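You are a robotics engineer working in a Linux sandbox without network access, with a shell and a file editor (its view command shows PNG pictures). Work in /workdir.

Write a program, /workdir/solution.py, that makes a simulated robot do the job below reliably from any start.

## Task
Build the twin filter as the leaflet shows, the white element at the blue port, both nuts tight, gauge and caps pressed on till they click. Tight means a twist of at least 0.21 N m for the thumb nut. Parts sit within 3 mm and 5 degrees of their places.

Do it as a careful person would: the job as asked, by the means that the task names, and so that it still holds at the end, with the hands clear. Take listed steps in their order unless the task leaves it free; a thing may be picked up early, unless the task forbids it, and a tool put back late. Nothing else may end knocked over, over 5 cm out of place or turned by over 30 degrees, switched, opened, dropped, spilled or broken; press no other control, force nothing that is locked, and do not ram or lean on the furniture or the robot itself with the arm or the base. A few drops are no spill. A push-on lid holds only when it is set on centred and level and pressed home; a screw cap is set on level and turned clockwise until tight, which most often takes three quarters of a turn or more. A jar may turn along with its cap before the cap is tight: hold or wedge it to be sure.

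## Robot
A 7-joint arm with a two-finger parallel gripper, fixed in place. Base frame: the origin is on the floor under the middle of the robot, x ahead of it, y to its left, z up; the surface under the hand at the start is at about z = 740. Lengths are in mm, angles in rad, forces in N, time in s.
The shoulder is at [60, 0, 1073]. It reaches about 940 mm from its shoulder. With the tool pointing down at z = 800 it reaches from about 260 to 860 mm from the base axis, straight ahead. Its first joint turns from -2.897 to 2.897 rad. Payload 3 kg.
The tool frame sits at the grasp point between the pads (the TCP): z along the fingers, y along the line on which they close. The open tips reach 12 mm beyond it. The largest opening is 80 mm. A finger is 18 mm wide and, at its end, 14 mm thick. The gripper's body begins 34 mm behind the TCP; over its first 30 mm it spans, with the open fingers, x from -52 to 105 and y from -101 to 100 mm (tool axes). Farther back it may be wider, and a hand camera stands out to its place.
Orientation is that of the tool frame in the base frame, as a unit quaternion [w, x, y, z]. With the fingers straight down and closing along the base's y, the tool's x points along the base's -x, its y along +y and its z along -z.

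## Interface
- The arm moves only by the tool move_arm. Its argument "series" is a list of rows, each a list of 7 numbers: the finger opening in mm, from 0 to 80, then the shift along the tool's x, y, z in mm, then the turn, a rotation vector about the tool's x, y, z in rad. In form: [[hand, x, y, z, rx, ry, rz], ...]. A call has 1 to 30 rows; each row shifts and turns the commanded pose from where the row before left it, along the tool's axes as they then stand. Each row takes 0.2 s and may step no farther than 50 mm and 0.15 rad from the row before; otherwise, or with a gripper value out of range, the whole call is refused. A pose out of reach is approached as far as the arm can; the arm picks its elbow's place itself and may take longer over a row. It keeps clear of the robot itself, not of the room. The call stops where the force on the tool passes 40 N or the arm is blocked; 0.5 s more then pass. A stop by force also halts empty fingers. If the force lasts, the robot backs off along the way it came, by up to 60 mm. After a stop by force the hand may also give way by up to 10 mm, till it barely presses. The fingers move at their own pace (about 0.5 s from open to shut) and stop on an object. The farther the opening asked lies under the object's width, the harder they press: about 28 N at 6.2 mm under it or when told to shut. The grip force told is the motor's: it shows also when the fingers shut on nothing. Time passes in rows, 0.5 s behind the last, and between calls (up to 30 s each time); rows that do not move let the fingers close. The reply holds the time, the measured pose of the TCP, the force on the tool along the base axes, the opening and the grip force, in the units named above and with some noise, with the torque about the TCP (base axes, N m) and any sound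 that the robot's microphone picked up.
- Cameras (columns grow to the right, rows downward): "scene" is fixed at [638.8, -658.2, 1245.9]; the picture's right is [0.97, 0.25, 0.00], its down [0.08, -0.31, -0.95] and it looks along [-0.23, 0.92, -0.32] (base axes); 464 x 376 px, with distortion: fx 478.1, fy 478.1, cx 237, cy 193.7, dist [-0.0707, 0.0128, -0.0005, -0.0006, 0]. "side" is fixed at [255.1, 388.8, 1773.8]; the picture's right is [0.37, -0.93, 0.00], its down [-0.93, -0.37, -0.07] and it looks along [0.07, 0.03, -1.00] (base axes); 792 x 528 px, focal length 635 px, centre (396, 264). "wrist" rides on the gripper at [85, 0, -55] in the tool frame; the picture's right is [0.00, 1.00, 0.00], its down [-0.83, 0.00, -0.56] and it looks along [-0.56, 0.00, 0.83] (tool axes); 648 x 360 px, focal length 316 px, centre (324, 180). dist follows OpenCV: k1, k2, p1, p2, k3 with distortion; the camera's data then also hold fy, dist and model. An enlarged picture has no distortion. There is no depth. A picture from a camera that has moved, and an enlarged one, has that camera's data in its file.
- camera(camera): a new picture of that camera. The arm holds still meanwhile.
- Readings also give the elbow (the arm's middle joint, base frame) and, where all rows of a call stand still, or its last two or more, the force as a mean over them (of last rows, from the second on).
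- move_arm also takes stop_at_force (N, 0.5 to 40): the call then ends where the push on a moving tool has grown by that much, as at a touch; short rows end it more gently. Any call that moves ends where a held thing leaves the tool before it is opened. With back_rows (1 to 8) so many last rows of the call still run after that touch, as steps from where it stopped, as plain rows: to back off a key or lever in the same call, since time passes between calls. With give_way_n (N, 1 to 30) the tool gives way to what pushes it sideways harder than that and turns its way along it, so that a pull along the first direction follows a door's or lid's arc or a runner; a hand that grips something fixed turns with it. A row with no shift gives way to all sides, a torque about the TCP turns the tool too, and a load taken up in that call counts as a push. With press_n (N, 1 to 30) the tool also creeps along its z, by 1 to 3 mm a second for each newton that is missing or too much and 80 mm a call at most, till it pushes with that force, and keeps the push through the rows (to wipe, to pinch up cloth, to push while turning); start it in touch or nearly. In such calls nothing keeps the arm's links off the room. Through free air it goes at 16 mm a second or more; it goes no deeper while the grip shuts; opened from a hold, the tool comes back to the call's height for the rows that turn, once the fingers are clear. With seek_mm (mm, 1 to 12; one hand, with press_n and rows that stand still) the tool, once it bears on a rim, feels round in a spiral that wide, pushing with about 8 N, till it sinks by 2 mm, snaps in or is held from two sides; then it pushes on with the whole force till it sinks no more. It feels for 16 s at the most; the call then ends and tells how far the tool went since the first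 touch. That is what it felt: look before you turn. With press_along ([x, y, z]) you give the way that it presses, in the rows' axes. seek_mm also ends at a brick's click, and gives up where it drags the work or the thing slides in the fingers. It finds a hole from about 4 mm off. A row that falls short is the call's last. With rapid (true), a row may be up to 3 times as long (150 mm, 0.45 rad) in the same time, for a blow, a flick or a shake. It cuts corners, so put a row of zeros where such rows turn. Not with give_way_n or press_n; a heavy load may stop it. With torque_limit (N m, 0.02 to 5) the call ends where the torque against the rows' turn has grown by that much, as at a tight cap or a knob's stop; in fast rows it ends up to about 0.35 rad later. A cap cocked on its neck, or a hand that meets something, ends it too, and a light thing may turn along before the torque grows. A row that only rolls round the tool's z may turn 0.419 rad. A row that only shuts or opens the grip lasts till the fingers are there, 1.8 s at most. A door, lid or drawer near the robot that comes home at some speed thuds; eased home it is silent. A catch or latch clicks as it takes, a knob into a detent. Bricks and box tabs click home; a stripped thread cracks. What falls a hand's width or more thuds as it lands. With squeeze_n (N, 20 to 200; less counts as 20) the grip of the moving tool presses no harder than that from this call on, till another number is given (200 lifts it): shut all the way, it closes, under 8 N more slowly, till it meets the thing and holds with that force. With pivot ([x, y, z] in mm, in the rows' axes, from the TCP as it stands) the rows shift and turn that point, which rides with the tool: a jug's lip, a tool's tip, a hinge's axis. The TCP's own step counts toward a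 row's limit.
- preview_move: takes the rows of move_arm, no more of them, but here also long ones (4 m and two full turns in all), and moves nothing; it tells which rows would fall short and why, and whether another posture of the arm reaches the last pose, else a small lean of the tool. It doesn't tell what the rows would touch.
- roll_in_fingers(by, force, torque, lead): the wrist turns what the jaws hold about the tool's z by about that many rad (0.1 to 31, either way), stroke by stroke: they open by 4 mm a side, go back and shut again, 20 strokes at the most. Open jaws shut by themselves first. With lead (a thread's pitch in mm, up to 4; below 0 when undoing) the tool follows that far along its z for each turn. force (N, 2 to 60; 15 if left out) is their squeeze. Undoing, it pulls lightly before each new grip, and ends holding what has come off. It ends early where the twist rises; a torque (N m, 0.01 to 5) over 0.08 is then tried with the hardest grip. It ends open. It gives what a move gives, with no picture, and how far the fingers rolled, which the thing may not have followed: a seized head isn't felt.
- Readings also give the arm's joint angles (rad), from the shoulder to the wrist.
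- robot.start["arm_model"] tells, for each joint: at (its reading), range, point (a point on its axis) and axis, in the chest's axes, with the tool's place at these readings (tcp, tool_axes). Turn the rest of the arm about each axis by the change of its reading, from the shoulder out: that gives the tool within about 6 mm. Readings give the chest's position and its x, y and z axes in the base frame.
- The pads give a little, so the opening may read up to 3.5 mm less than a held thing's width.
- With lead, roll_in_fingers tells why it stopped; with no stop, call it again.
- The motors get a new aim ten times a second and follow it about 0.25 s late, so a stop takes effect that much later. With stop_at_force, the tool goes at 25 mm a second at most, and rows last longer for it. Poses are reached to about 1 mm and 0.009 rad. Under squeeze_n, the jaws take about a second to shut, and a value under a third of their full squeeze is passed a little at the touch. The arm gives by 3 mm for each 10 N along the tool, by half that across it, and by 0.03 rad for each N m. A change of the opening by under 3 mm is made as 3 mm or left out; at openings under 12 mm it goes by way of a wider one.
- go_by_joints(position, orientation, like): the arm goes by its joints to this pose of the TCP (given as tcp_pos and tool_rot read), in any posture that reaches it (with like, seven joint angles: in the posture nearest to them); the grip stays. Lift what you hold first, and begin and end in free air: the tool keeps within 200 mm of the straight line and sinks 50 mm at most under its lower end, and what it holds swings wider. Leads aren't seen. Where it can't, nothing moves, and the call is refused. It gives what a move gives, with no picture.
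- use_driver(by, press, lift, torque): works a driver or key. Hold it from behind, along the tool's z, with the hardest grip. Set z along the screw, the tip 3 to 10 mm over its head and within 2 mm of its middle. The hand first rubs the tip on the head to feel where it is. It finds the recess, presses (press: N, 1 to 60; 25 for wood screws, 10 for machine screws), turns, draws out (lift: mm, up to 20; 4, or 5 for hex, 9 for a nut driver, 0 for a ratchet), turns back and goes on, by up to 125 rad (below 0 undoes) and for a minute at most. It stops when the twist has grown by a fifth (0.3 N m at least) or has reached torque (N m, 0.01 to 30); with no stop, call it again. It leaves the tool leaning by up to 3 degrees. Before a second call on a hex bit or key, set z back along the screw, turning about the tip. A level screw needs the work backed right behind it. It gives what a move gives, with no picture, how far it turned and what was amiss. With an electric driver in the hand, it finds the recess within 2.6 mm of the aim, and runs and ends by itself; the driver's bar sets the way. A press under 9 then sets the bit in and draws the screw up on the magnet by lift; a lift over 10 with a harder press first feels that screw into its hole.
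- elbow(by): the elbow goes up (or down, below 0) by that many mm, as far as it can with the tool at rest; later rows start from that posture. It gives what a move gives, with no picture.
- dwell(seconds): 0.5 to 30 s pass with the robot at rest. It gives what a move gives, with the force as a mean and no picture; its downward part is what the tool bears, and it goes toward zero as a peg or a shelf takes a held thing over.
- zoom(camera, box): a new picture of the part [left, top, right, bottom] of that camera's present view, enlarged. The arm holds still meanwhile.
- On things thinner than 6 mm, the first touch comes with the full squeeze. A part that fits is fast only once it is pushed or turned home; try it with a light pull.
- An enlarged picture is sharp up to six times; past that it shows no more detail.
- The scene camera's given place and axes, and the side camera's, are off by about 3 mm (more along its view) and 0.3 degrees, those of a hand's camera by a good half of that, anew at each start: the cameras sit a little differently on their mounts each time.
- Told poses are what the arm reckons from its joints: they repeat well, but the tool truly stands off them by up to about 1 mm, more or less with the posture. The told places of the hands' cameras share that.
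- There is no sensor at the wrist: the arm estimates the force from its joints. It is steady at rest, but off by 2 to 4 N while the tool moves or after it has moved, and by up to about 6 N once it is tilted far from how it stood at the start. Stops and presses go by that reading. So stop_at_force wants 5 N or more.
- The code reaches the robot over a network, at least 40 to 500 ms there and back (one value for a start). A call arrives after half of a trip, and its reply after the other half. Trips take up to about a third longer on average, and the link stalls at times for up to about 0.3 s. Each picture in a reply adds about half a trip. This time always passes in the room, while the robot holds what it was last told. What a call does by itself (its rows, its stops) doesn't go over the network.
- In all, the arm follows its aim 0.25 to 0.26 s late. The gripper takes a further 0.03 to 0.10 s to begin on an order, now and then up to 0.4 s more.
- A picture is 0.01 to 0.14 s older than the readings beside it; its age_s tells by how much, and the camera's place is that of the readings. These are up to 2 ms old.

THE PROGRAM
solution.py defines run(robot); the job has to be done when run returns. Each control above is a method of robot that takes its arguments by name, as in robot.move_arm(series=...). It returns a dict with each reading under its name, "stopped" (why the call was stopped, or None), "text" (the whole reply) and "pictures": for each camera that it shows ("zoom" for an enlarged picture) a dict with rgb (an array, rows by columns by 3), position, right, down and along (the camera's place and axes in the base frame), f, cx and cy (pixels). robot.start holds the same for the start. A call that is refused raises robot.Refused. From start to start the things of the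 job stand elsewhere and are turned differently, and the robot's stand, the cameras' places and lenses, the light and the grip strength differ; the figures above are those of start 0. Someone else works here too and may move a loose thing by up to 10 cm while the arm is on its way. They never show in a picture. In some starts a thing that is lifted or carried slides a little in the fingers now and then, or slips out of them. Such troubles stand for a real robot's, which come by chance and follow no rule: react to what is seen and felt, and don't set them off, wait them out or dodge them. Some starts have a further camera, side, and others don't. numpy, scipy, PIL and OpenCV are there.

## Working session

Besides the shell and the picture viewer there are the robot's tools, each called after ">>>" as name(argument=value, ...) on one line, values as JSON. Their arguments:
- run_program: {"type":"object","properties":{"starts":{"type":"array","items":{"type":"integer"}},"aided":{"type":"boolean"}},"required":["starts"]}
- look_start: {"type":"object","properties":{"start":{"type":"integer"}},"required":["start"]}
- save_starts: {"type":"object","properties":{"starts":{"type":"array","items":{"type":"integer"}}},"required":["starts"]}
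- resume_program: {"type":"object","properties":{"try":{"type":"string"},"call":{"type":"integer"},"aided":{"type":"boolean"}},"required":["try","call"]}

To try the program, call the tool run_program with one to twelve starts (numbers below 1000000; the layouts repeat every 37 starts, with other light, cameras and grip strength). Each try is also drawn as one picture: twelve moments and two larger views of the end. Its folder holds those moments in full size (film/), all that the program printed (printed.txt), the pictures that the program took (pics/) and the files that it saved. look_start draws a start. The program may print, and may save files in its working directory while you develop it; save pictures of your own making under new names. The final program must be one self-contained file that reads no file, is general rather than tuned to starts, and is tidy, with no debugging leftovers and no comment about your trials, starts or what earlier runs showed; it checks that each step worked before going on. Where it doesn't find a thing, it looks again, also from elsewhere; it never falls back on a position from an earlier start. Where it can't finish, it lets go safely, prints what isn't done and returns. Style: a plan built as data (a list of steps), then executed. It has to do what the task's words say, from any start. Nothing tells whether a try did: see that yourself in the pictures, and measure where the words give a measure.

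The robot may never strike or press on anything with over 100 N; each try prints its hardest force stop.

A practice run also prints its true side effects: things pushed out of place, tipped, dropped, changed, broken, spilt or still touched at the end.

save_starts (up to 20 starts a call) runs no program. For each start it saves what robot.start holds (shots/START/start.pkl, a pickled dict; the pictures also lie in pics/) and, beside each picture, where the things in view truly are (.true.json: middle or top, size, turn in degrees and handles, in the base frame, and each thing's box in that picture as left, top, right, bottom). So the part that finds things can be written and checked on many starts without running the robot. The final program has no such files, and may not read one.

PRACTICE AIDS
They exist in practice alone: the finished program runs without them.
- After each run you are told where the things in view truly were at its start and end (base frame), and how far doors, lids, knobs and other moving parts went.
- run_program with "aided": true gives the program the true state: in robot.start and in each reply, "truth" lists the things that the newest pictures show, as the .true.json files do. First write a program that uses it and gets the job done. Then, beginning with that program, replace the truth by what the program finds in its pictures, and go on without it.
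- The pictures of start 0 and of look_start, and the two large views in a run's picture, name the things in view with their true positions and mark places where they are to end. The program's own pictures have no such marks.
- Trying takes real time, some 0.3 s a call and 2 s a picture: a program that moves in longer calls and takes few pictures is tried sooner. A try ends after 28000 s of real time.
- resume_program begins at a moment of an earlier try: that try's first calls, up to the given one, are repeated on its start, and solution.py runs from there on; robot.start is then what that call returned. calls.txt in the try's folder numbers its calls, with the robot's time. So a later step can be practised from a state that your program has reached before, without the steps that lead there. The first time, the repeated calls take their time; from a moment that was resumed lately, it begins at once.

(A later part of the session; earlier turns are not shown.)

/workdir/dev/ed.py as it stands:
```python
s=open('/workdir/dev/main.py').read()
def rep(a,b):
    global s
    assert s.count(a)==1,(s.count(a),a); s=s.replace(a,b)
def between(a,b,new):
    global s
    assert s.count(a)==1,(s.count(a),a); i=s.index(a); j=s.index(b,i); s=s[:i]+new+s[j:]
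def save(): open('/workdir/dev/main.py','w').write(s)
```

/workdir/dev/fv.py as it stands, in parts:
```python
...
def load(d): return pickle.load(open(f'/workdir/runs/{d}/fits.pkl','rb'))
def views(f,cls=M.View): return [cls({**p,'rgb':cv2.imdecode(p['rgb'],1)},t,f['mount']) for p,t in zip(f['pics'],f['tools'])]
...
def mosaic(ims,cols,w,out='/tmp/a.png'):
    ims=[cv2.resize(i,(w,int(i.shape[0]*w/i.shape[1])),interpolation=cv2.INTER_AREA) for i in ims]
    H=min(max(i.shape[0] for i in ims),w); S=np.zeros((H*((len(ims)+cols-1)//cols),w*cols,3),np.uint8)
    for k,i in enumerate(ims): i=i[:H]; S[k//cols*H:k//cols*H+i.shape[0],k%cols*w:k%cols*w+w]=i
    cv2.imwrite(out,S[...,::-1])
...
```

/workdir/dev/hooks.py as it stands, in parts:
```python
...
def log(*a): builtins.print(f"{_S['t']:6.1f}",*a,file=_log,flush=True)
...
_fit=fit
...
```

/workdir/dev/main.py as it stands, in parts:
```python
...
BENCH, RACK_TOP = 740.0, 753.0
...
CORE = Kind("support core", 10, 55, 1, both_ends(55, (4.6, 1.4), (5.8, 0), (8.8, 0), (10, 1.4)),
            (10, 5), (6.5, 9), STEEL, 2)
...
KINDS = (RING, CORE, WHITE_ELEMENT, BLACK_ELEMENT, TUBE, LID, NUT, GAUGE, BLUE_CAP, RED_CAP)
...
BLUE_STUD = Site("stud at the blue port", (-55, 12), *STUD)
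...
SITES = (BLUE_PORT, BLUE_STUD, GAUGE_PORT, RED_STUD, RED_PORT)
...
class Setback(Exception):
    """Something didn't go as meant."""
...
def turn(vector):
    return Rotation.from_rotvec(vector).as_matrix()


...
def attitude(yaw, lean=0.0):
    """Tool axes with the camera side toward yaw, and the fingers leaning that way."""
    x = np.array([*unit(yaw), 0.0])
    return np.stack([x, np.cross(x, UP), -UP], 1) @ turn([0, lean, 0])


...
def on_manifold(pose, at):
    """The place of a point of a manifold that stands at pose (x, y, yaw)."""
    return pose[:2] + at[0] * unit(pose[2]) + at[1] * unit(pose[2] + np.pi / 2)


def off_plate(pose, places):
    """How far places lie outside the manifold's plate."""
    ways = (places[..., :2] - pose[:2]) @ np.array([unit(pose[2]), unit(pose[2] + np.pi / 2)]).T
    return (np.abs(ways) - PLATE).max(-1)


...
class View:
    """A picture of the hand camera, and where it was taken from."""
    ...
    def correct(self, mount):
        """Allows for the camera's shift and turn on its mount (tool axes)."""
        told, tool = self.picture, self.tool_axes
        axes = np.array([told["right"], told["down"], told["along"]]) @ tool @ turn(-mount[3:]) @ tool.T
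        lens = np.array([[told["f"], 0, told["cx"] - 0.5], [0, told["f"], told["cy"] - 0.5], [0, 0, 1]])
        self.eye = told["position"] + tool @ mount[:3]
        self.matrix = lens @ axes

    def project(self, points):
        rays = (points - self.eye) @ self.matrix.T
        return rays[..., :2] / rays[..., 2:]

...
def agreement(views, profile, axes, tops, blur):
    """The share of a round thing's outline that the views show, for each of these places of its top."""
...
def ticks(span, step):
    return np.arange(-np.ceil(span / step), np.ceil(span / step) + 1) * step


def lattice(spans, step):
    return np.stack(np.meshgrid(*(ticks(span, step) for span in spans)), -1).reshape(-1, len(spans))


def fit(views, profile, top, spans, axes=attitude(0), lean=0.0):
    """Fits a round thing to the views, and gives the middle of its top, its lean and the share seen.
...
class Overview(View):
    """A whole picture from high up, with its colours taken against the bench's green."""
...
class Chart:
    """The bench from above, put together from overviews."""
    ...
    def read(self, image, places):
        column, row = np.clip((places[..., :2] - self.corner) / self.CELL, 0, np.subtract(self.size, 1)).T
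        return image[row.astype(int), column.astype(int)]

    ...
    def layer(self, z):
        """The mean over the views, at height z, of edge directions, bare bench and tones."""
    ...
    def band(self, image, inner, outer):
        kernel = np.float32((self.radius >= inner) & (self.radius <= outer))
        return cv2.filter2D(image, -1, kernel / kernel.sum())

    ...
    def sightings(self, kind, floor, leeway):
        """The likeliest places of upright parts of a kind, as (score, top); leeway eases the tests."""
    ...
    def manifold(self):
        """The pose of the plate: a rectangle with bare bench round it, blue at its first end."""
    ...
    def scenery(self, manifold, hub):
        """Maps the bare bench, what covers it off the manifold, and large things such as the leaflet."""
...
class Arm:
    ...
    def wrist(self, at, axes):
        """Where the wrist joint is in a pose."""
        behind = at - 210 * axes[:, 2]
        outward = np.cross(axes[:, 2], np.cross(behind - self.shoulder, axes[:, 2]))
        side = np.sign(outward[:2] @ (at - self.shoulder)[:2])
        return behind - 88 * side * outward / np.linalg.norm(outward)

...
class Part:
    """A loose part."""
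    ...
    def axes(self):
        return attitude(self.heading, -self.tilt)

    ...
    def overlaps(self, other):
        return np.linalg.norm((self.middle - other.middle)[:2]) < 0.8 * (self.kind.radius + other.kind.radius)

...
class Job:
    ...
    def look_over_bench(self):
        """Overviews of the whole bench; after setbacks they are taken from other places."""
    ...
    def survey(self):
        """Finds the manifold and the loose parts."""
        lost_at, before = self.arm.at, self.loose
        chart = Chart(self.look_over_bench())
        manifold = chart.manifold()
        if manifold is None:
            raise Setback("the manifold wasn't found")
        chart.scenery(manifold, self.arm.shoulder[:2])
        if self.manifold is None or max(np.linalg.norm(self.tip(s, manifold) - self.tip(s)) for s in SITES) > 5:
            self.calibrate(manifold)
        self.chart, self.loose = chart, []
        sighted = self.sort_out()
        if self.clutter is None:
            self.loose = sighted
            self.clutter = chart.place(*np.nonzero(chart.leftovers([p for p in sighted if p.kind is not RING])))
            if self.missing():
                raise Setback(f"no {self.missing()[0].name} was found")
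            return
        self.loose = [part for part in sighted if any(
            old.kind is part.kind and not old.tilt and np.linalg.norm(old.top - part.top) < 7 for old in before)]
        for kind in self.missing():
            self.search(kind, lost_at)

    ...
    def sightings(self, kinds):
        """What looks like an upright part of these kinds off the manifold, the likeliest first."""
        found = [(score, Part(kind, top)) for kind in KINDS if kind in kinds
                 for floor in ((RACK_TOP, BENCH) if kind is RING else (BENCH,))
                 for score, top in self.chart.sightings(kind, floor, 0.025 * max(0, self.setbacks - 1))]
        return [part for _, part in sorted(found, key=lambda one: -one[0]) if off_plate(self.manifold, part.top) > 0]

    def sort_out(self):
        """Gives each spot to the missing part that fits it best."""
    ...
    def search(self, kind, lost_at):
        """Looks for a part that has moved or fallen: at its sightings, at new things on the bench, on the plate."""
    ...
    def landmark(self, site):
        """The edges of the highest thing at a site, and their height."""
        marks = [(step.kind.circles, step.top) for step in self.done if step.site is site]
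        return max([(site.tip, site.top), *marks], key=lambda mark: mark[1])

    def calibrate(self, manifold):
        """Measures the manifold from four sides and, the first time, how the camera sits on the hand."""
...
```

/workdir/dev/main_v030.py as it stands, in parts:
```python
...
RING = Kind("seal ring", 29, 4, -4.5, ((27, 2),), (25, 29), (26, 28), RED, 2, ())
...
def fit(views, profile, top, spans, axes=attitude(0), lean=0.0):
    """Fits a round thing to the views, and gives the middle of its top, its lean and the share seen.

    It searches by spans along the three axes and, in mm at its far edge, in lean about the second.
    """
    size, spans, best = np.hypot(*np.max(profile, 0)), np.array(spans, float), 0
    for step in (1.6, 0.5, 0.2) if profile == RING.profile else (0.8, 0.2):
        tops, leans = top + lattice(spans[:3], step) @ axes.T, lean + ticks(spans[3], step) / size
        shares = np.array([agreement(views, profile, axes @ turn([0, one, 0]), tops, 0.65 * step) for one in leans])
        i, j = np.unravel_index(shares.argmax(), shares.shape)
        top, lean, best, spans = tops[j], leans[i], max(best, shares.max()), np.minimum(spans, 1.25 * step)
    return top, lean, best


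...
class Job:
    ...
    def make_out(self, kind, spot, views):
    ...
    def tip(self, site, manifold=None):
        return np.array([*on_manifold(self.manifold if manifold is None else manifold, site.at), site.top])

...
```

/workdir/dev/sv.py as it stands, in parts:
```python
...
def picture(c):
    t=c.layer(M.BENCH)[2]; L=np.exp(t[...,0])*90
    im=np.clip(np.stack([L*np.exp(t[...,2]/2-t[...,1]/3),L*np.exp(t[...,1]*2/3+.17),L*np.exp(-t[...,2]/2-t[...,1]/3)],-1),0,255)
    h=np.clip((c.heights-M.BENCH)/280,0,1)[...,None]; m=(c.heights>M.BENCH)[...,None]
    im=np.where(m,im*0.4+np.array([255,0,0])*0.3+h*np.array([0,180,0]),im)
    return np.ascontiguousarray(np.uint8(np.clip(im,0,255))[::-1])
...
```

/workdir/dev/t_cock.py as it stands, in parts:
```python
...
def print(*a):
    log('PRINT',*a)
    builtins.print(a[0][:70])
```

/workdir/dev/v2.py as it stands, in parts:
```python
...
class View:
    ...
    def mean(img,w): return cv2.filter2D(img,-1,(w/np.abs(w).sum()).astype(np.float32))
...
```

```bash
cd /workdir/dev; grep -n "survey\|EXAMINE\|cal \|PRINT" ../runs/031_start23/log.txt | head -8 | cut -c1-220; cat > t7.py <<'EOF'
from fv import *
import glob,json,os
cv2.setNumThreads(1)
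S=[]; N=[]
for d in sorted(glob.glob('/workdir/runs/02[2-9]_*/fits.pkl')+glob.glob('/workdir/runs/031_*/fits.pkl')):
    d=d.split('/')[-2]; F=load(d)
    for f in F:
        if f['who']=='on_site' and f['circles'][0][0]==4.6: S.append((d,f))
    if d=='031_start26': mount=F[-1]['mount']; home26=[f for f in F if f['who']=='on_site' and f['circles'][0][0]==4.6][0]['centre']; f0=F[-1]
    R=[f for f in F if f['who']=='on_site' and f['circles'][0][0]==27]
    N+=[(d,f) for f in R[:1]]
lens=np.array([f0['pics'][0][k] for k in('right','down','along')])
# unaided pictures of start 26
def pic(n):
    p=json.load(open(f'/workdir/runs/030_start26/pics/{n}_zoom.json')); p['rgb']=cv2.imencode('.png',cv2.imread(f'/workdir/runs/030_start26/pics/{n}_zoom.png')[...,::-1])[1]
    for k in('position','right','down','along'): p[k]=np.array(p[k])
    r=p['right']; return p,M.attitude(np.arctan2(r[0],-r[1]))
for a,b in((130,132),(138,140),(143,145),(153,155),(158,160),(174,176)):
    P=[pic(a),pic(b)]; S.append((f'u26_{a}',dict(pics=[p[0] for p in P],tools=[p[1] for p in P],mount=mount,centre=home26)))
pickle.dump((S,N),open('/tmp/cores.pkl','wb'))
for d,f in S[-6:]:
    V=views(f); o=M.fit(V,M.CORE.circles,f['centre'],(3,3,9,0)); print(d,o[0]-f['centre']+[0,0,4],round(float(o[2]),2),[round(float(M.fit([v],M.CORE.circles,f['centre']-[0,0,4],(3,3,0,0))[2]),2) for v in V])
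print(len(S),len(N))
EOF
python t7.py
```

```text
2:  38.6 cal [303.75 429.95   5.55] -> [302.14 428.06   5.55] [ 0.2   2.02 -5.53  1.95 -1.22 -0.73] truth d [-0.14 -0.06] z [740.0, 863.0] tilt 0
3:  38.6 PRINT Setback: no lid was found.
5: 111.4   EXAMINE seal ring [451. 457.] {0.0: 1.0, 0.1: 0.94, 0.3: 0.76, 0.4: 0.62, 0.5: 0.54} -> (array([451.6, 456.2, 755. ]), np.float64(0.0), 0.0) truth d [ 0.37 -0.18] z [753.0, 757.0] tilt 0 cpu 1
6: 127.0   EXAMINE seal ring [393. 508.] {0.0: 1.0, 0.1: 0.94, 0.3: 0.75, 0.4: 0.62, 0.5: 0.54} -> (array([393.3, 507.9, 755. ]), np.float64(0.0), 0.0) truth d [-0.33  0.12] z [753.0, 757.0] tilt 0 cpu 1
7: 141.8   EXAMINE lid [202. 355.] {0.0: 0.42, 3.1: 0.17, 0.2: 0.32, 0.5: 0.24, 0.8: 0.17, 1.6: 0.18, 2.4: 0.12, 2.6: 0.16, 2.9: 0.17} -> (array([201.7, 355.5, 748. ]), np.float64(0.0), 0.0) truth d [ 0.27 -0.48] z [740.
8: 141.8 survey cpu 77.6 15 []
59: 255.3 PRINT Setback: the arm didn't get through (stopped in row 4: the held thing left the tool; the commanded pose is now the measured one).
61: 308.1   EXAMINE support core [ 81. 721.] {0.0: 0.46, 1.6: 0.11} -> (array([ 81.1, 721.4, 767.5]), np.float64(0.0), 0.0) truth d [-0.14 -0.37] z [740.0, 795.0] tilt 0 cpu 5
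u26_130 [0.6 0.2 0.4] 0.39 [0.44, 0.37]
u26_138 [ 0.6  0.6 -0.6] 0.38 [0.45, 0.36]
u26_143 [0.6 0.2 0. ] 0.42 [0.45, 0.39]
u26_153 [ 0.8  0.4 -0.6] 0.33 [0.38, 0.38]
u26_158 [ 0.8  0.6 -0.6] 0.35 [0.39, 0.39]
u26_174 [ 0.4 -0.2  0.2] 0.37 [0.4, 0.41]
64 45
```

```bash
cd /workdir/dev; grep "cal " ../runs/031_start26/log.txt | cut -c1-200; cat > t8.py <<'EOF'
from fv import *
import glob,json,types
cv2.setNumThreads(1)
D='/workdir/runs/030_start26/pics/'
names=sorted((f.split('/')[-1][:-4] for f in glob.glob(D+'*zoom.png')),key=lambda n:int(n.split('_')[0]))
def pic(n):
    p=json.load(open(D+n+'.json')); p['rgb']=cv2.imread(D+n+'.png')[...,::-1].copy()
    for k in('position','right','down','along'): p[k]=np.array(p[k])
    r=p['right']; return p,M.attitude(np.arctan2(r[0],-r[1]))
print(names[:22])
Q=[pic(n) for n in names[:20]]
arm=types.SimpleNamespace(mount=np.zeros(6))
def zoom(point,r):
    p,t=Q[0]; v=M.View(p,t,arm.mount); u=v.project(point)
    if not(0<u[0]<p['rgb'].shape[1] and 0<u[1]<p['rgb'].shape[0]): print('skip'); return None
    Q.pop(0); return v
arm.zoom=zoom
job=types.SimpleNamespace(arm=arm,manifold=None,done=[],look_round=lambda m:range(4)); job.landmark=lambda s:M.Job.landmark(job,s)
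M.Job.calibrate(job,np.array([326.5,358.5,np.radians(-48)]))
print(job.manifold,arm.mount*[1,1,1,1e3,1e3,1e3])
home=np.array([*M.on_manifold(job.manifold,M.BLUE_STUD.at),836])
for a,b in((130,132),(138,140),(143,145),(153,155),(158,160),(174,176)):
    V=[M.View(*pic(f'{n:03d}_zoom'),arm.mount) for n in(a,b)]
    for sh in ([0,0,0],[.3,.3,0],[-.4,.2,0],[0,-.4,0],[0,-1,0]):
        o=M.fit(V,M.CORE.circles,home+sh,(3,3,9,0)); print((o[0]-home+[0,0,4]).round(1),round(float(o[2]),2),end=' | ')
    print()
EOF
python t8.py
```

```text
  53.7 cal [325.85 357.65   5.45] -> [325.73 358.49   5.45] [-1.26  0.66  3.82  1.22 -1.63 -0.28] truth d [ 0.27 -0.49] z [740.0, 863.0] tilt 0
['023_zoom', '024_zoom', '025_zoom', '026_zoom', '027_zoom', '030_zoom', '031_zoom', '032_zoom', '033_zoom', '035_zoom', '037_zoom', '038_zoom', '039_zoom', '040_zoom', '043_zoom', '044_zoom', '045_zoom', '046_zoom', '053_zoom', '055_zoom', '060_zoom', '064_zoom']
skip
skip
[325.67 358.44  -0.84] [-1.39  0.64  3.76  0.91 -1.19  0.25]
[0.8 0.4 0.2] 0.35 | [ 0.7 -0.7  2.2] 0.21 | [ 0.6 -1.2  3. ] 0.22 | [0.8 0.4 0.2] 0.35 | [0.8 0.4 0.2] 0.35 | 
[ 0.8  0.6 -0.4] 0.43 | [ 0.9  0.7 -0.6] 0.37 | [ 0.6 -1.   2.4] 0.22 | [ 0.8  0.6 -0.4] 0.43 | [ 0.8  0.6 -0.4] 0.43 | 
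[0.8 0.2 0.2] 0.38 | [0.7 0.3 0. ] 0.41 | [ 0.6 -0.8  2.2] 0.21 | [0.8 0.2 0.2] 0.38 | [0.8 0.2 0.2] 0.38 | 
[ 0.8  0.6 -0.6] 0.33 | [ 0.9  0.5 -0.4] 0.38 | [ 0.8  0.4 -0.2] 0.41 | [ 0.8  0.4 -0.2] 0.41 | [ 0.8  0.4 -0.2] 0.41 | 
[0.8 0.4 0. ] 0.44 | [ 0.9  0.7 -0.6] 0.37 | [ 0.8  0.6 -0.6] 0.34 | [0.8 0.4 0. ] 0.44 | [0.8 0.4 0. ] 0.44 | 
[ 0.6 -0.2  0.6] 0.41 | [ 0.5 -0.1  0.6] 0.37 | [ 0.6 -0.2  0.6] 0.41 | [0.6 0.  0.2] 0.41 | [ 0.6 -0.2  0.6] 0.41 | 
```

```bash
cd /workdir/dev; cat > t9.py <<'EOF'
from fv import *
import glob,collections
cv2.setNumThreads(1)
def fit2(views, profile, top, spans, axes, stages, lean=0.0):
    size, spans, best = np.hypot(*np.max(profile, 0)), np.array(spans, float), 0
    for step,blur in stages:
        tops, leans = top + M.lattice(spans[:3], step) @ axes.T, lean + M.ticks(spans[3], step) / size
        shares = np.array([M.agreement(views, profile, axes @ M.turn([0, one, 0]), tops, blur) for one in leans])
        i, j = np.unravel_index(shares.argmax(), shares.shape)
        top, lean, best, spans = tops[j], leans[i], max(best, shares.max()), np.minimum(spans, 1.25 * step)
    return top, lean, best
VAR={'old':((0.8,0.52),(0.2,0.13)),'a':((0.5,0.52),(0.2,0.13)),'b':((0.4,0.4),(0.2,0.13))}
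rows=[]; rng=np.random.default_rng(0)
dirs=sorted(glob.glob('/workdir/runs/027_*/fits.pkl')+glob.glob('/workdir/runs/029_*/fits.pkl')+glob.glob('/workdir/runs/031_*/fits.pkl'))[int(sys.argv[1])::2]
for d in dirs:
    d=d.split('/')[-2]
    for i,f in enumerate(load(d)):
        if f['who'] in('find','on_site') and f['circles'][0][0]!=27:
            V=views(f); r={}
            for k,st in VAR.items():
                r[k]=[fit2(V,f['circles'],f['centre']+sh,f['spans'],f['axes'],st) for sh in ([0,0,0],[.4,.4,0],[.25,-.2,0])]
            rows.append((d,i,f['who'],f['circles'][0][0],r))
pickle.dump(rows,open(f'/tmp/rows{sys.argv[1]}.pkl','wb'))
EOF
export OMP_NUM_THREADS=1 OPENBLAS_NUM_THREADS=1; time (python t9.py 0 & python t9.py 1; wait)
cat > t10.py <<'EOF'
import pickle,numpy as np
R=pickle.load(open('/tmp/rows0.pkl','rb'))+pickle.load(open('/tmp/rows1.pkl','rb'))
for key in sorted({r[2:4] for r in R}):
    Q=[r for r in R if r[2:4]==key]; line=f'{key[0]:8s}{key[1]:5} n={len(Q):3d}'
    pos=[r for r in Q if max(o[2] for o in r[4]['b'])>0.2]; neg=[r for r in Q if not any(r is p for p in pos)]
    for k in('old','a','b'):
        s=np.array([[o[2] for o in r[4][k]] for r in pos]); sp=np.array([np.ptp([o[0] for o in r[4][k]],axis=0).max() for r in pos])
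        line+=f' | {k} min {s.min():.2f} p10 {np.percentile(s,10):.2f} jumps {(sp>1.1).sum():2d} neg {max([o[2] for r in neg for o in r[4][k]],default=0):.2f}'
    print(line)
EOF
python t10.py
```

```text
find        3 n=150 | old min 0.26 p10 0.32 jumps  0 neg 0.00 | a min 0.27 p10 0.33 jumps  0 neg 0.00 | b min 0.26 p10 0.33 jumps  0 neg 0.00
find      3.3 n= 17 | old min 0.22 p10 0.40 jumps  3 neg 0.00 | a min 0.35 p10 0.48 jumps  0 neg 0.00 | b min 0.37 p10 0.43 jumps  0 neg 0.00
find      4.2 n= 96 | old min 0.50 p10 0.56 jumps  0 neg 0.07 | a min 0.50 p10 0.57 jumps  0 neg 0.07 | b min 0.50 p10 0.57 jumps  0 neg 0.07
find      4.4 n=172 | old min 0.37 p10 0.43 jumps  0 neg 0.05 | a min 0.36 p10 0.43 jumps  0 neg 0.05 | b min 0.37 p10 0.43 jumps  0 neg 0.05
find      4.6 n=135 | old min 0.22 p10 0.39 jumps  0 neg 0.00 | a min 0.32 p10 0.39 jumps  0 neg 0.00 | b min 0.32 p10 0.40 jumps  0 neg 0.00
find      5.3 n= 34 | old min 0.56 p10 0.61 jumps  0 neg 0.00 | a min 0.58 p10 0.62 jumps  0 neg 0.00 | b min 0.60 p10 0.64 jumps  0 neg 0.00
find      8.5 n= 84 | old min 0.50 p10 0.61 jumps  0 neg 0.00 | a min 0.57 p10 0.64 jumps  0 neg 0.00 | b min 0.56 p10 0.65 jumps  0 neg 0.00
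find     10.6 n=136 | old min 0.48 p10 0.54 jumps  0 neg 0.00 | a min 0.47 p10 0.54 jumps  0 neg 0.00 | b min 0.48 p10 0.54 jumps  0 neg 0.00
find       17 n= 50 | old min 0.51 p10 0.60 jumps  0 neg 0.03 | a min 0.56 p10 0.65 jumps  0 neg 0.03 | b min 0.56 p10 0.63 jumps  0 neg 0.02
find     22.5 n= 76 | old min 0.35 p10 0.55 jumps  3 neg 0.00 | a min 0.49 p10 0.56 jumps  0 neg 0.00 | b min 0.50 p10 0.55 jumps  0 neg 0.00
find       25 n=152 | old min 0.49 p10 0.57 jumps  0 neg 0.07 | a min 0.49 p10 0.58 jumps  0 neg 0.07 | b min 0.53 p10 0.58 jumps  0 neg 0.07
on_site   4.2 n= 36 | old min 0.44 p10 0.51 jumps  0 neg 0.00 | a min 0.46 p10 0.52 jumps  0 neg 0.00 | b min 0.48 p10 0.53 jumps  0 neg 0.00
on_site   4.4 n= 38 | old min 0.32 p10 0.40 jumps  2 neg 0.00 | a min 0.34 p10 0.40 jumps  0 neg 0.00 | b min 0.34 p10 0.41 jumps  0 neg 0.00
on_site   4.6 n= 38 | old min 0.24 p10 0.28 jumps  5 neg 0.00 | a min 0.24 p10 0.29 jumps  3 neg 0.00 | b min 0.26 p10 0.29 jumps  0 neg 0.00
on_site   8.5 n= 34 | old min 0.50 p10 0.58 jumps  2 neg 0.00 | a min 0.56 p10 0.61 jumps  0 neg 0.00 | b min 0.60 p10 0.64 jumps  0 neg 0.00
on_site  10.6 n= 38 | old min 0.38 p10 0.47 jumps  2 neg 0.00 | a min 0.41 p10 0.46 jumps  0 neg 0.00 | b min 0.41 p10 0.46 jumps  0 neg 0.00
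on_site    17 n= 17 | old min 0.59 p10 0.64 jumps  0 neg 0.00 | a min 0.61 p10 0.68 jumps  0 neg 0.00 | b min 0.61 p10 0.67 jumps  0 neg 0.00
on_site    25 n= 38 | old min 0.45 p10 0.54 jumps  0 neg 0.00 | a min 0.47 p10 0.54 jumps  0 neg 0.00 | b min 0.46 p10 0.54 jumps  0 neg 0.00
real	2m43.357s
user	4m42.744s
sys	0m14.240s
```

```bash
cd /workdir/dev; cat > /tmp/e.py <<'EOF'
import sys; sys.path.insert(0,'/workdir/dev')
from ed import *
rep('''profile == RING.profile else (0.8, 0.2):''','''profile == RING.profile else (0.4, 0.2):''')
rep('''tops, 0.65 * step) for one in leans])''','''tops, step) for one in leans])''')
save()
EOF
python /tmp/e.py; cat > t11.py <<'EOF'
from fv import *
import glob,types,time
import main_v030 as O
cv2.setNumThreads(1)
rows=[]
dirs=sorted(glob.glob('/workdir/runs/02[89]_*/fits.pkl')+glob.glob('/workdir/runs/031_*/fits.pkl'))[int(sys.argv[1])::2]
for d in dirs:
    d=d.split('/')[-2]; nneg=0
    for i,f in enumerate(load(d)):
        if f['who'] in('find','on_site','see_held') and f['circles'][0][0]!=27:
            o=M.fit(views(f),f['circles'],f['centre'],f['spans'],f['axes']); rows.append((f['who'],f['circles'][0][0],f['out'],o,d,i))
        if f['who']=='examine' and f['pics'] and f['kind']!='seal ring':
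            t=min(f['truth'],key=lambda t:np.linalg.norm(t['centre'][:2]-f['spot'][:2])) if f['truth'] else dict(centre=np.zeros(3),tilt=-1)
            there=np.linalg.norm(t['centre'][:2]-f['spot'][:2])<70
            if f['kind']=='lid' and d=='028_start81' and i>135: continue
            res=[]
            for X in (O,M):
                K={k.name:k for k in X.KINDS}; _fit=X.fit; L=[]
                def fit(*a): o=_fit(*a); L.append(o[2]); return o
                X.fit=fit
                job=types.SimpleNamespace(loose=[],manifold=f['manifold'],FAIR=0.0); job.tip=lambda s:X.Job.tip(job,s)
                p=X.Job.make_out(job,K[f['kind']],np.array([*f['spot'][:2],760]),[X.View({**p,'rgb':cv2.imdecode(p['rgb'],1)},t_,f['mount']) for p,t_ in zip(f['pics'],f['tools'])]); X.fit=_fit
                res.append((float(max(L)),float(np.linalg.norm(p.middle-t['centre'])),round(np.degrees(p.tilt))))
            rows.append(('examine',f['kind'],there,res,t['tilt'],d,i))
pickle.dump(rows,open(f'/tmp/rows{sys.argv[1]}.pkl','wb'))
EOF
export OMP_NUM_THREADS=1 OPENBLAS_NUM_THREADS=1; time (python t11.py 0 & python t11.py 1; wait)
```

```text
Still running in the background as job /tmp/bash_jobs.1000/c1cbf7f1934e (pid 8124).
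```

```bash
ps aux | grep t11 | head -3 | cut -c1-150; ls -la /tmp/rows*.pkl; grep -c EXAMINE /workdir/runs/02[89]_*/log.txt /workdir/runs/031*/log.txt
```

```text
agent     8350  0.0  0.0   4320  2672 ?        S    15:47   0:00 grep t11
-rw-r--r-- 1 agent agent 629541 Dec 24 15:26 /tmp/rows0.pkl
-rw-r--r-- 1 agent agent 574605 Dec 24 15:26 /tmp/rows1.pkl
/workdir/runs/028_start76/log.txt:36
/workdir/runs/028_start81/log.txt:45
/workdir/runs/028_start84/log.txt:6
/workdir/runs/028_start90/log.txt:7
/workdir/runs/029_start79/log.txt:23
/workdir/runs/029_start81/log.txt:43
/workdir/runs/029_start84/log.txt:23
/workdir/runs/029_start90/log.txt:27
/workdir/runs/031_start23/log.txt:4
/workdir/runs/031_start26/log.txt:2
/workdir/runs/031_start28/log.txt:1
```

```bash
cd /workdir/dev; cat > t12.py <<'EOF'
import pickle,numpy as np
R=pickle.load(open('/tmp/rows0.pkl','rb'))+pickle.load(open('/tmp/rows1.pkl','rb'))
A=[r for r in R if r[0]!='examine']
for who in('find','on_site','see_held'):
    Q=[r for r in A if r[0]==who]; pos=[r for r in Q if r[2][2]>0.15]; neg=[r for r in Q if r[2][2]<=0.15]
    print(who,len(Q),'min old/new',min(r[2][2] for r in pos).round(2),min(r[3][2] for r in pos).round(2),'mean',np.mean([[r[2][2],r[3][2]] for r in pos],0).round(3),'neg',max([r[3][2] for r in neg],default=0))
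    print('   moved:',[(r[1],round(float(r[2][2]),2),round(float(r[3][2]),2),(r[3][0]-r[2][0]).round(1).tolist(),round(float(r[3][1]-r[2][1]),2)) for r in pos if np.linalg.norm(r[2][0]-r[3][0])>1.1 or abs(r[2][1]-r[3][1])>0.06])
E=[r for r in R if r[0]=='examine']
for k in sorted({r[1] for r in E}):
    pos=[r for r in E if r[1]==k and r[2] and min(r[3][0][1],r[3][1][1])<6]; neg=[r for r in E if r[1]==k and not r[2]]
    print(f'{k:14s} pos {len(pos):2d} min',[round(min(r[3][j][0] for r in pos),2) for j in(0,1)] if pos else '', 'err',[round(max(r[3][j][1] for r in pos),1) for j in(0,1)] if pos else '','tilt diffs',[(r[3][0][2],r[3][1][2],r[4]) for r in pos if abs(r[3][0][2]-r[3][1][2])>4],f'neg {len(neg):2d} max',[round(max(r[3][j][0] for r in neg),2) for j in(0,1)] if neg else '')
EOF
python t12.py
```

```text
find 539 min old/new 0.17 0.26 mean [0.602 0.616] neg 0.06741949020257516
   moved: [(4.6, 0.17, 0.34, [-1.2, 4.2, 0.0], 0.0)]
on_site 95 min old/new 0.26 0.27 mean [0.515 0.525] neg 0
   moved: []
see_held 271 min old/new 0.33 0.34 mean [0.497 0.51 ] neg 0
   moved: []
black element  pos 11 min [0.46, 0.46] err [1.5, 1.5] tilt diffs [] neg  0 max 
blue cap       pos  2 min [0.67, 0.67] err [1.4, 1.4] tilt diffs [] neg  0 max 
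gauge          pos  5 min [0.4, 0.4] err [1.6, 1.6] tilt diffs [] neg  0 max 
lid            pos 21 min [0.38, 0.38] err [1.4, 1.4] tilt diffs [] neg  5 max [0.17, 0.17]
red cap        pos  3 min [0.58, 0.57] err [1.7, 1.7] tilt diffs [] neg  0 max 
support core   pos 17 min [0.32, 0.32] err [1.9, 1.9] tilt diffs [] neg  2 max [0.16, 0.16]
thumb nut      pos  6 min [0.44, 0.44] err [1.5, 1.5] tilt diffs [] neg  4 max [0.21, 0.21]
tube           pos 19 min [0.33, 0.32] err [4.8, 4.8] tilt diffs [] neg 16 max [0.2, 0.19]
white element  pos 11 min [0.52, 0.52] err [1.4, 1.4] tilt diffs [] neg  0 max 
```

```bash
cd /workdir/dev; cat > t13.py <<'EOF'
from fv import *
import glob,json
import main as M
from scipy.spatial.transform import Rotation
D='/workdir/runs/031_start23/pics/'
names=sorted((f.split('/')[-1][:-4] for f in glob.glob(D+'*wrist.png')),key=lambda n:int(n.split('_')[0])); print(names[:16])
F=load('031_start23'); f=[f for f in F if f['who']=='survey'][0]
L=np.array([f['pics'][0][k] for k in('right','down','along')])@f['tools'][0]
def pic(n):
    p=json.load(open(D+n+'.json')); p['rgb']=cv2.imread(D+n+'.png')[...,::-1].copy()
    for k in('position','right','down','along'): p[k]=np.array(p[k])
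    return p,np.array([p[k] for k in('right','down','along')]).T@L
V=[];g=None
for n in names:
    if 0<int(n.split('_')[0])<25: V.append(M.Overview(*pic(n),np.zeros(6),g)); g=V[-1].green
C=M.Chart(V); K=M.LID; P=np.array([[202.,355]])
e,b,t=C.layer(756.)
print('colour',C.read(C.band(t,*K.face),P),'bare',C.read(C.band(b,33,48),P))
for lw in(0,0.05,0.1,0.2): print(lw,[(round(float(s),2),p[:2].round()) for s,p in C.sightings(K,740.,lw)][:6])
ims=[]
for v in V:
    u=v.project(np.array([202.,355,756]))
    if 0<u[0]<648 and 0<u[1]<360:
        im=v.picture['rgb'].copy(); cv2.circle(im,(int(u[0]),int(u[1])),36,(255,0,255),1); ims.append(im)
mosaic(ims,3,426)
EOF
python t13.py
```

```text
['000_wrist', '004_wrist', '006_wrist', '009_wrist', '011_wrist', '013_wrist', '016_wrist', '018_wrist', '049_wrist', '051_wrist', '054_wrist', '056_wrist', '059_wrist', '061_wrist', '063_wrist', '166_wrist']
colour [[ 0.35 -0.14  0.02]] bare [0.98]
0 [(0.67, array([170., 716.])), (0.48, array([399., 510.])), (0.46, array([456., 459.]))]
0.05 [(0.67, array([170., 716.])), (0.48, array([399., 510.])), (0.46, array([458., 459.])), (0.4, array([204., 359.]))]
0.1 [(0.67, array([170., 716.])), (0.48, array([399., 510.])), (0.47, array([ 84., 735.])), (0.46, array([458., 459.])), (0.4, array([204., 359.])), (0.34, array([585., 587.]))]
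0.2 [(0.67, array([170., 716.])), (0.48, array([399., 510.])), (0.47, array([ 84., 735.])), (0.46, array([458., 459.])), (0.45, array([520., 356.])), (0.43, array([236., 629.]))]
```

View /tmp/a.png

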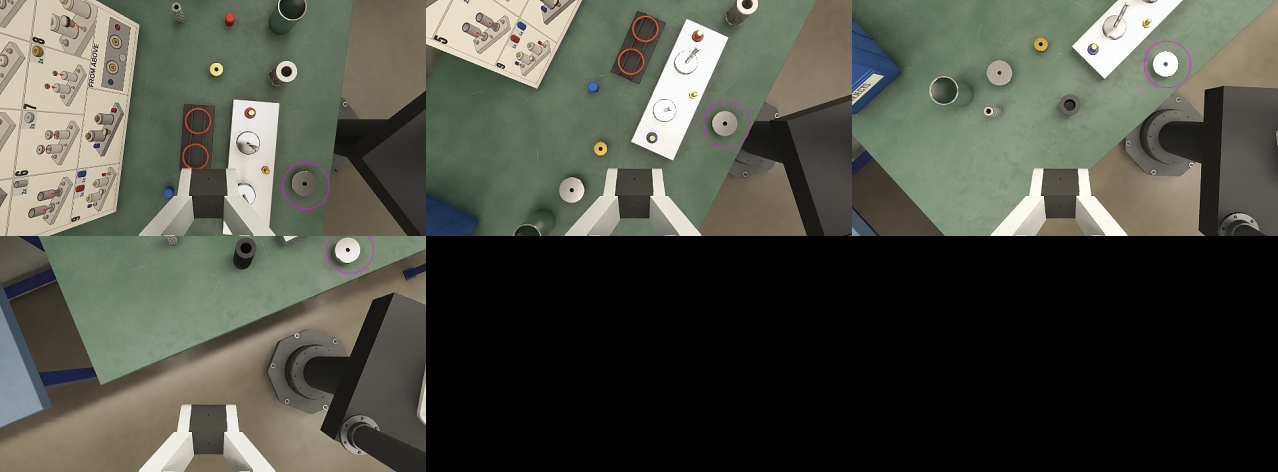

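```bash
cd /workdir/dev; cat >> t13.py <<'EOF'
def low(V,man):
    C=M.Chart(V); found=[(s,M.Part(k,t)) for k in M.KINDS for fl in((M.RACK_TOP,M.BENCH) if k is M.RING else (M.BENCH,)) for s,t in C.sightings(k,fl,0.1)]
    miss=[k for k in M.KINDS for _ in range(k.count)]; got=[]; rest=[]
    for s,p in sorted(found,key=lambda o:-o[0]):
        if M.off_plate(man,p.top)<=0: continue
        if any(p.overlaps(o) for _,o in got): continue
        if p.kind in miss: miss.remove(p.kind); got.append((s,p))
        else: rest.append((s,p))
    return f"low {got[-1][0]:.2f} {got[-1][1].kind.name[:6]:6s} mean {np.mean([s for s,_ in got]):.2f} false {rest[0][0] if rest else 0:.2f} n {len(got)}",[p.top[2] for _,p in got if p.kind is M.RING]
def both(V,mount,name):
    man=M.Chart(V).manifold(); a=low(V,man)
    for v in V: v.correct(mount)
    print(name,mount[:3].round(1),*a,'->',*low(V,man),flush=True)
both(V,f['mount'],'23')
for d in sorted(glob.glob('/workdir/runs/027_*/fits.pkl')+glob.glob('/workdir/runs/029_*/fits.pkl')+glob.glob('/workdir/runs/031_start2[68]/fits.pkl')):
    d=d.split('/')[-2]; f=[f for f in load(d) if f['who']=='survey'][0]; V=[]; g=None
    for p,t in zip(f['pics'],f['tools']): V.append(M.Overview({**p,'rgb':cv2.imdecode(p['rgb'],1)},t,np.zeros(6),g)); g=V[-1].green
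    both(V,f['mount'],d)
EOF
python t13.py | tail -19 | sed 's/np.float64//g'
```

```text
23 [ 0.2  2.  -5.5] low 0.40 lid    mean 0.73 false 0.39 n 15 [(744.0), (744.0)] -> low 0.73 gauge  mean 0.83 false 0.39 n 15 [(757.0), (757.0)]
027_start39 [-0.4  1.1  0.7] low 0.70 suppor mean 0.86 false 0.41 n 15 [(757.0), (757.0)] -> low 0.71 suppor mean 0.86 false 0.41 n 15 [(757.0), (757.0)]
027_start40 [ 2.1  0.6 -2.7] low 0.58 tube   mean 0.75 false 0.44 n 15 [(744.0), (744.0)] -> low 0.74 suppor mean 0.84 false 0.44 n 15 [(757.0), (744.0)]
027_start42 [ 1.9 -0.5 -2.4] low 0.74 suppor mean 0.85 false 0.40 n 15 [(757.0), (757.0)] -> low 0.80 tube   mean 0.88 false 0.40 n 15 [(757.0), (757.0)]
027_start45 [ 1.9  0.2 -2.1] low 0.69 black  mean 0.83 false 0.38 n 15 [(757.0), (757.0)] -> low 0.80 suppor mean 0.89 false 0.39 n 15 [(757.0), (757.0)]
027_start48 [ 2.6 -0.3 -2.5] low 0.47 lid    mean 0.78 false 0.44 n 15 [(757.0), (757.0)] -> low 0.76 lid    mean 0.85 false 0.44 n 15 [(757.0), (757.0)]
027_start49 [-1.8  0.4  0.1] low 0.78 lid    mean 0.87 false 0.47 n 15 [(757.0), (757.0)] -> low 0.80 lid    mean 0.86 false 0.47 n 15 [(757.0), (757.0)]
027_start50 [ 2.  -0.2 -1.6] low 0.73 suppor mean 0.85 false 0.47 n 15 [(757.0), (757.0)] -> low 0.75 suppor mean 0.86 false 0.48 n 15 [(757.0), (757.0)]
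027_start51 [-1.3  0.7  0.3] low 0.77 suppor mean 0.86 false 0.44 n 15 [(757.0), (757.0)] -> low 0.80 suppor mean 0.87 false 0.44 n 15 [(757.0), (757.0)]
027_start53 [-1.5  1.1  2.4] low 0.67 suppor mean 0.85 false 0.34 n 15 [(757.0), (757.0)] -> low 0.68 suppor mean 0.86 false 0.33 n 15 [(757.0), (757.0)]
027_start54 [0.9 0.1 1.9] low 0.74 suppor mean 0.86 false 0.42 n 15 [(757.0), (757.0)] -> low 0.72 suppor mean 0.87 false 0.41 n 15 [(757.0), (757.0)]
027_start55 [-2.4 -1.6  3.3] low 0.75 lid    mean 0.85 false 0.41 n 15 [(757.0), (757.0)] -> low 0.81 lid    mean 0.89 false 0.42 n 15 [(757.0), (757.0)]
027_start56 [-3.1 -0.9  1.6] low 0.80 suppor mean 0.87 false 0.45 n 15 [(757.0), (757.0)] -> low 0.82 gauge  mean 0.88 false 0.43 n 15 [(757.0), (757.0)]
029_start79 [ 1.9 -1.  -2.2] low 0.73 suppor mean 0.85 false 0.42 n 15 [(757.0), (757.0)] -> low 0.79 tube   mean 0.87 false 0.40 n 15 [(757.0), (757.0)]
029_start81 [ 0.5  0.  -1. ] low 0.72 suppor mean 0.83 false 0.49 n 15 [(757.0), (757.0)] -> low 0.77 black  mean 0.86 false 0.49 n 15 [(757.0), (757.0)]
029_start84 [ 1.5  1.2 -1. ] low 0.76 suppor mean 0.87 false 0.52 n 15 [(757.0), (757.0)] -> low 0.83 tube   mean 0.89 false 0.51 n 15 [(757.0), (757.0)]
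029_start90 [-0.4 -1.  -1.9] low 0.72 suppor mean 0.85 false 0.53 n 15 [(757.0), (757.0)] -> low 0.72 suppor mean 0.86 false 0.48 n 15 [(757.0), (757.0)]
031_start26 [-1.3  0.7  3.8] low 0.71 lid    mean 0.85 false 0.44 n 15 [(757.0), (757.0)] -> low 0.78 suppor mean 0.88 false 0.41 n 15 [(757.0), (757.0)]
031_start28 [ 1.1 -1.6 -1.4] low 0.77 suppor mean 0.87 false 0.46 n 15 [(757.0), (757.0)] -> low 0.74 suppor mean 0.87 false 0.47 n 15 [(757.0), (757.0)]
```

```bash
cd /workdir/dev; head -32 ../runs/027_start40/log.txt | cut -c1-190; cat > t14.py <<'EOF'
from fv import *
import glob
for d in sorted(glob.glob('/workdir/runs/02[279]_*/fits.pkl')+glob.glob('/workdir/runs/031_*/fits.pkl')):
    d=d.split('/')[-2]; f=[f for f in load(d) if f['who']=='survey'][0]; V=[]; g=None
    for p,t in zip(f['pics'],f['tools']): V.append(M.Overview({**p,'rgb':cv2.imdecode(p['rgb'],1)},t,f['mount'],g)); g=V[-1].green
    C=M.Chart(V); a=C.sightings(M.RING,M.RACK_TOP,0)[:2]; b=C.sightings(M.RING,M.BENCH,0)
    print(d[-2:],[(round(float(s),2),round(float(min(b,key=lambda o:np.linalg.norm(o[1]-p))[0]),2)) for s,p in a],end='; ')
EOF
python t14.py
```

```text
   0.0 STEP #0 seal ring stud at the blue port None
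  42.9 cal [275.95 391.15   5.52] -> [275.19 387.98   5.49] [ 2.12  0.59 -2.73 -1.72 -0.26 -0.07] truth d [-1.19 -0.98] z [740.0, 863.0] tilt 0
  42.9 survey cpu 17.3 15 []
  42.9   att r/twist/lean [605.16  -1.51   0.  ] room 10.0
  42.9   att r/twist/lean [610.97  -1.53   0.  ] room 10.0
  59.2    fit find (27, 2) d [ 2.3 -4.   0. ] tilt 0.000 share 0.69
  61.2    fit find (27, 2) d [ 6.8 -3.3  0. ] tilt 0.000 share 0.25
  61.2 PRINT Setback: the seal ring has moved.
  62.6    #42 move  [298.2 552.8 770.4] F [1.0, 0.7, 1.1] gap 23.9  
 118.6   EXAMINE seal ring [304. 579.] {0.0: 0.97, 0.1: 0.92, 0.3: 0.74, 0.4: 0.62, 0.5: 0.57} -> (array([303.9, 579.5, 755. ]), 0.0, 0.0) truth d [-0.95 -0.5 ] z [753.0, 757.0] tilt 0 cpu 3
 132.7   EXAMINE seal ring [376. 551.] {0.0: 0.97, 0.1: 0.92, 0.3: 0.75, 0.4: 0.63, 0.5: 0.58} -> (array([376.3, 550.5, 755. ]), 0.0, 0.0) truth d [-0.35 -0.5 ] z [753.0, 757.0] tilt 0 cpu 2
 132.7 survey cpu 20.9 15 []
 132.7   att r/twist/lean [628.63   3.12   0.  ] room 19.6
 132.7   att r/twist/lean [639.12   0.18   0.  ] room 28.8
 142.1    #76 go_b {'q0': [-0.571, 0.944, 1.888, 2.243, -0.895, 1.4, -2.429], 'q': [1.213, -0.19, -0.157, 2.313, -0.035, 1.018, -3.072]} [ 298.4  416.6 1059.9] F [1.1, 0.4, 0.5] gap 0.0  
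 144.3    fit find (27, 2) d [0.2 0.3 0. ] tilt 0.000 share 1.03
 146.3    fit find (27, 2) d [-0.2 -0.2  0. ] tilt 0.000 share 0.86
 149.1    #82 move {'stop_at_force': 5} [279.8 589.2 761.2] F [1.9, 0.9, 0.4] gap 16.0  
 150.3    #83 move  [280.3 590.2 761. ] F [2.3, -0.3, 0.7] gap 4.4  
 150.3    fit see_held (27, 2) d [ 0.1  0.2 -0.1] tilt -0.015 share 0.71
 150.3   grasped [-1.13 26.8   4.1 ] lean 0.00 top z 757.0 truth d [-0.92  0.5 ] z [753.0, 759.0] tilt 1
 150.3   att r/twist/lean [499.59   1.7    0.6 ] room 12.4
 156.0    fit see_held (27, 2) d [ 0.5 -0.7 -0.5] tilt -0.007 share 0.79
 156.0   held [-1.13 26.8   4.1 ] lean 0.00 top z 897.2 truth d [-0.22 -0.21] z [878.0, 916.0] tilt 35
 156.0    fit find (22.5, 0) d [-0.4  0.2  0. ] tilt 0.000 share 0.80
 161.9    #89 move {'stop_at_force': 9} [242.9 464.5 799.6] F [1.1, 0.4, -0.2] gap 4.4  
 163.5    #90 move {'stop_at_force': 9} [245.2 463.3 793. ] F [-0.2, 0.3, 0.2] gap 4.4  
 164.7    #91 move  [245.5 463.3 792.9] F [1.6, 0.3, 0.0] gap 13.3  
 169.5    fit high_side (27, 2) d [-0.8 -0.3  0. ] tilt 0.000 share 0.77
 169.5   HIGH None truth d [-0.86 -0.63] z [766.0, 770.0] tilt 0
 172.7    fit on_site (27, 2) d [-0.2 -0.5 -2.2] tilt 0.000 share 0.77
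 172.7   SITE seal ring 1.8 truth d [-0.86 -0.63] z [766.0, 770.0] tilt 0
t0 [(0.91, 0.86), (0.91, 0.84)]; t1 [(0.93, 0.88), (0.92, 0.9)]; 10 [(0.92, 0.88), (0.9, 0.88)]; 15 [(0.91, 0.86), (0.9, 0.86)]; t4 [(0.91, 0.86), (0.91, 0.86)]; t6 [(0.91, 0.84), (0.9, 0.84)]; t7 [(0.91, 0.87), (0.89, 0.86)]; t9 [(0.92, 0.87), (0.92, 0.87)]; 39 [(0.92, 0.86), (0.92, 0.86)]; 40 [(0.92, 0.91), (0.9, 0.9)]; 42 [(0.93, 0.89), (0.91, 0.87)]; 45 [(0.93, 0.88), (0.93, 0.89)]; 48 [(0.92, 0.86), (0.92, 0.87)]; 49 [(0.91, 0.86), (0.91, 0.86)]; 50 [(0.93, 0.87), (0.92, 0.86)]; 51 [(0.91, 0.87), (0.91, 0.87)]; 53 [(0.93, 0.87), (0.92, 0.87)]; 54 [(0.92, 0.86), (0.91, 0.86)]; 55 [(0.93, 0.89), (0.92, 0.89)]; 56 [(0.94, 0.9), (0.93, 0.9)]; 79 [(0.91, 0.86), (0.91, 0.87)]; 81 [(0.91, 0.86), (0.9, 0.84)]; 84 [(0.93, 0.87), (0.92, 0.88)]; 90 [(0.91, 0.87), (0.91, 0.87)]; 23 [(0.9, 0.84), (0.9, 0.84)]; 26 [(0.94, 0.87), (0.93, 0.86)]; 28 [(0.92, 0.86), (0.91, 0.87)]; 
```

```bash
cd /workdir/dev; cat > /tmp/e.py <<'EOF'
import sys; sys.path.insert(0,'/workdir/dev')
from ed import *
between('''        chart = Chart(self.look_over_bench())''','''        sighted = self.sort_out()''','''        views = self.look_over_bench()
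        manifold = Chart(views).manifold()
        if manifold is None:
            raise Setback("the manifold wasn't found")
        if self.manifold is None or max(np.linalg.norm(self.tip(s, manifold) - self.tip(s)) for s in SITES) > 5:
            self.calibrate(manifold)
            for view in views:
                view.correct(self.arm.mount)
        chart = Chart(views)
        chart.scenery(self.manifold, self.arm.shoulder[:2])
        self.chart, self.loose = chart, []
''')
rep('''        found = [(score, Part(kind, top)) for kind in KINDS if kind in kinds
''','''        found = [(score + 0.03 * (floor == RACK_TOP), Part(kind, top)) for kind in KINDS if kind in kinds
''')
save()
EOF
python /tmp/e.py; cd ../runs; grep -h -B2 SHORT 02[1-9]_*/log.txt 031*/log.txt | grep -v "^--" | cut -c1-330 | grep "SHORT\|att" | tail -24; python - <<'EOF'
import glob,re,numpy as np
ok=[]
for f in sorted(glob.glob('02[1-9]_*/log.txt')):
    L=open(f).read().split('\n')
    for i,l in enumerate(L[:-2]):
        m=re.search(r'att r/twist/lean \[(.*?)\]',l)
        if m and 'att' not in L[i+1]:
            v=np.array(m[1].split(),float)
            if v[2]<-0.25 or v[2]>0.9: ok.append((round(v[2],1),round(v[1],1),int(v[0]),'X' if 'SHORT' in L[i+1] else ''))
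print(' '.join(f'{a},{b},{c}{d}' for a,b,c,d in sorted(ok) if a<-0.6 or d))
EOF
```

```text
 640.6   att r/twist/lean [580.    -1.42  -0.76] room 23.9
 649.5    SHORT #373 row 2 (row 2: the arm would meet the robot's body; short by 8.0 mm and 0.0 rad) [2.538, 0.648, -0.771, 2.089, -0.529, 0.688, 2.077]
 649.5   att r/twist/lean [580.    -1.35  -0.76] room 18.1
 655.6    SHORT #375 row 3 (row 3: the arm would meet the robot's body; short by 8.0 mm and 0.0 rad) [2.524, 0.646, -0.759, 2.108, -0.592, 0.637, 2.086]
-0.8,-1.6,680 -0.8,-1.4,540 -0.8,-1.4,580 -0.8,-1.4,580 -0.8,-1.4,660 -0.8,-1.2,640 -0.8,1.3,600 -0.8,1.4,620 -0.8,1.5,680 -0.8,1.6,640 -0.8,1.7,560 -0.8,1.8,540 -0.8,1.9,680 -0.8,2.0,680 -0.7,2.3,560
```

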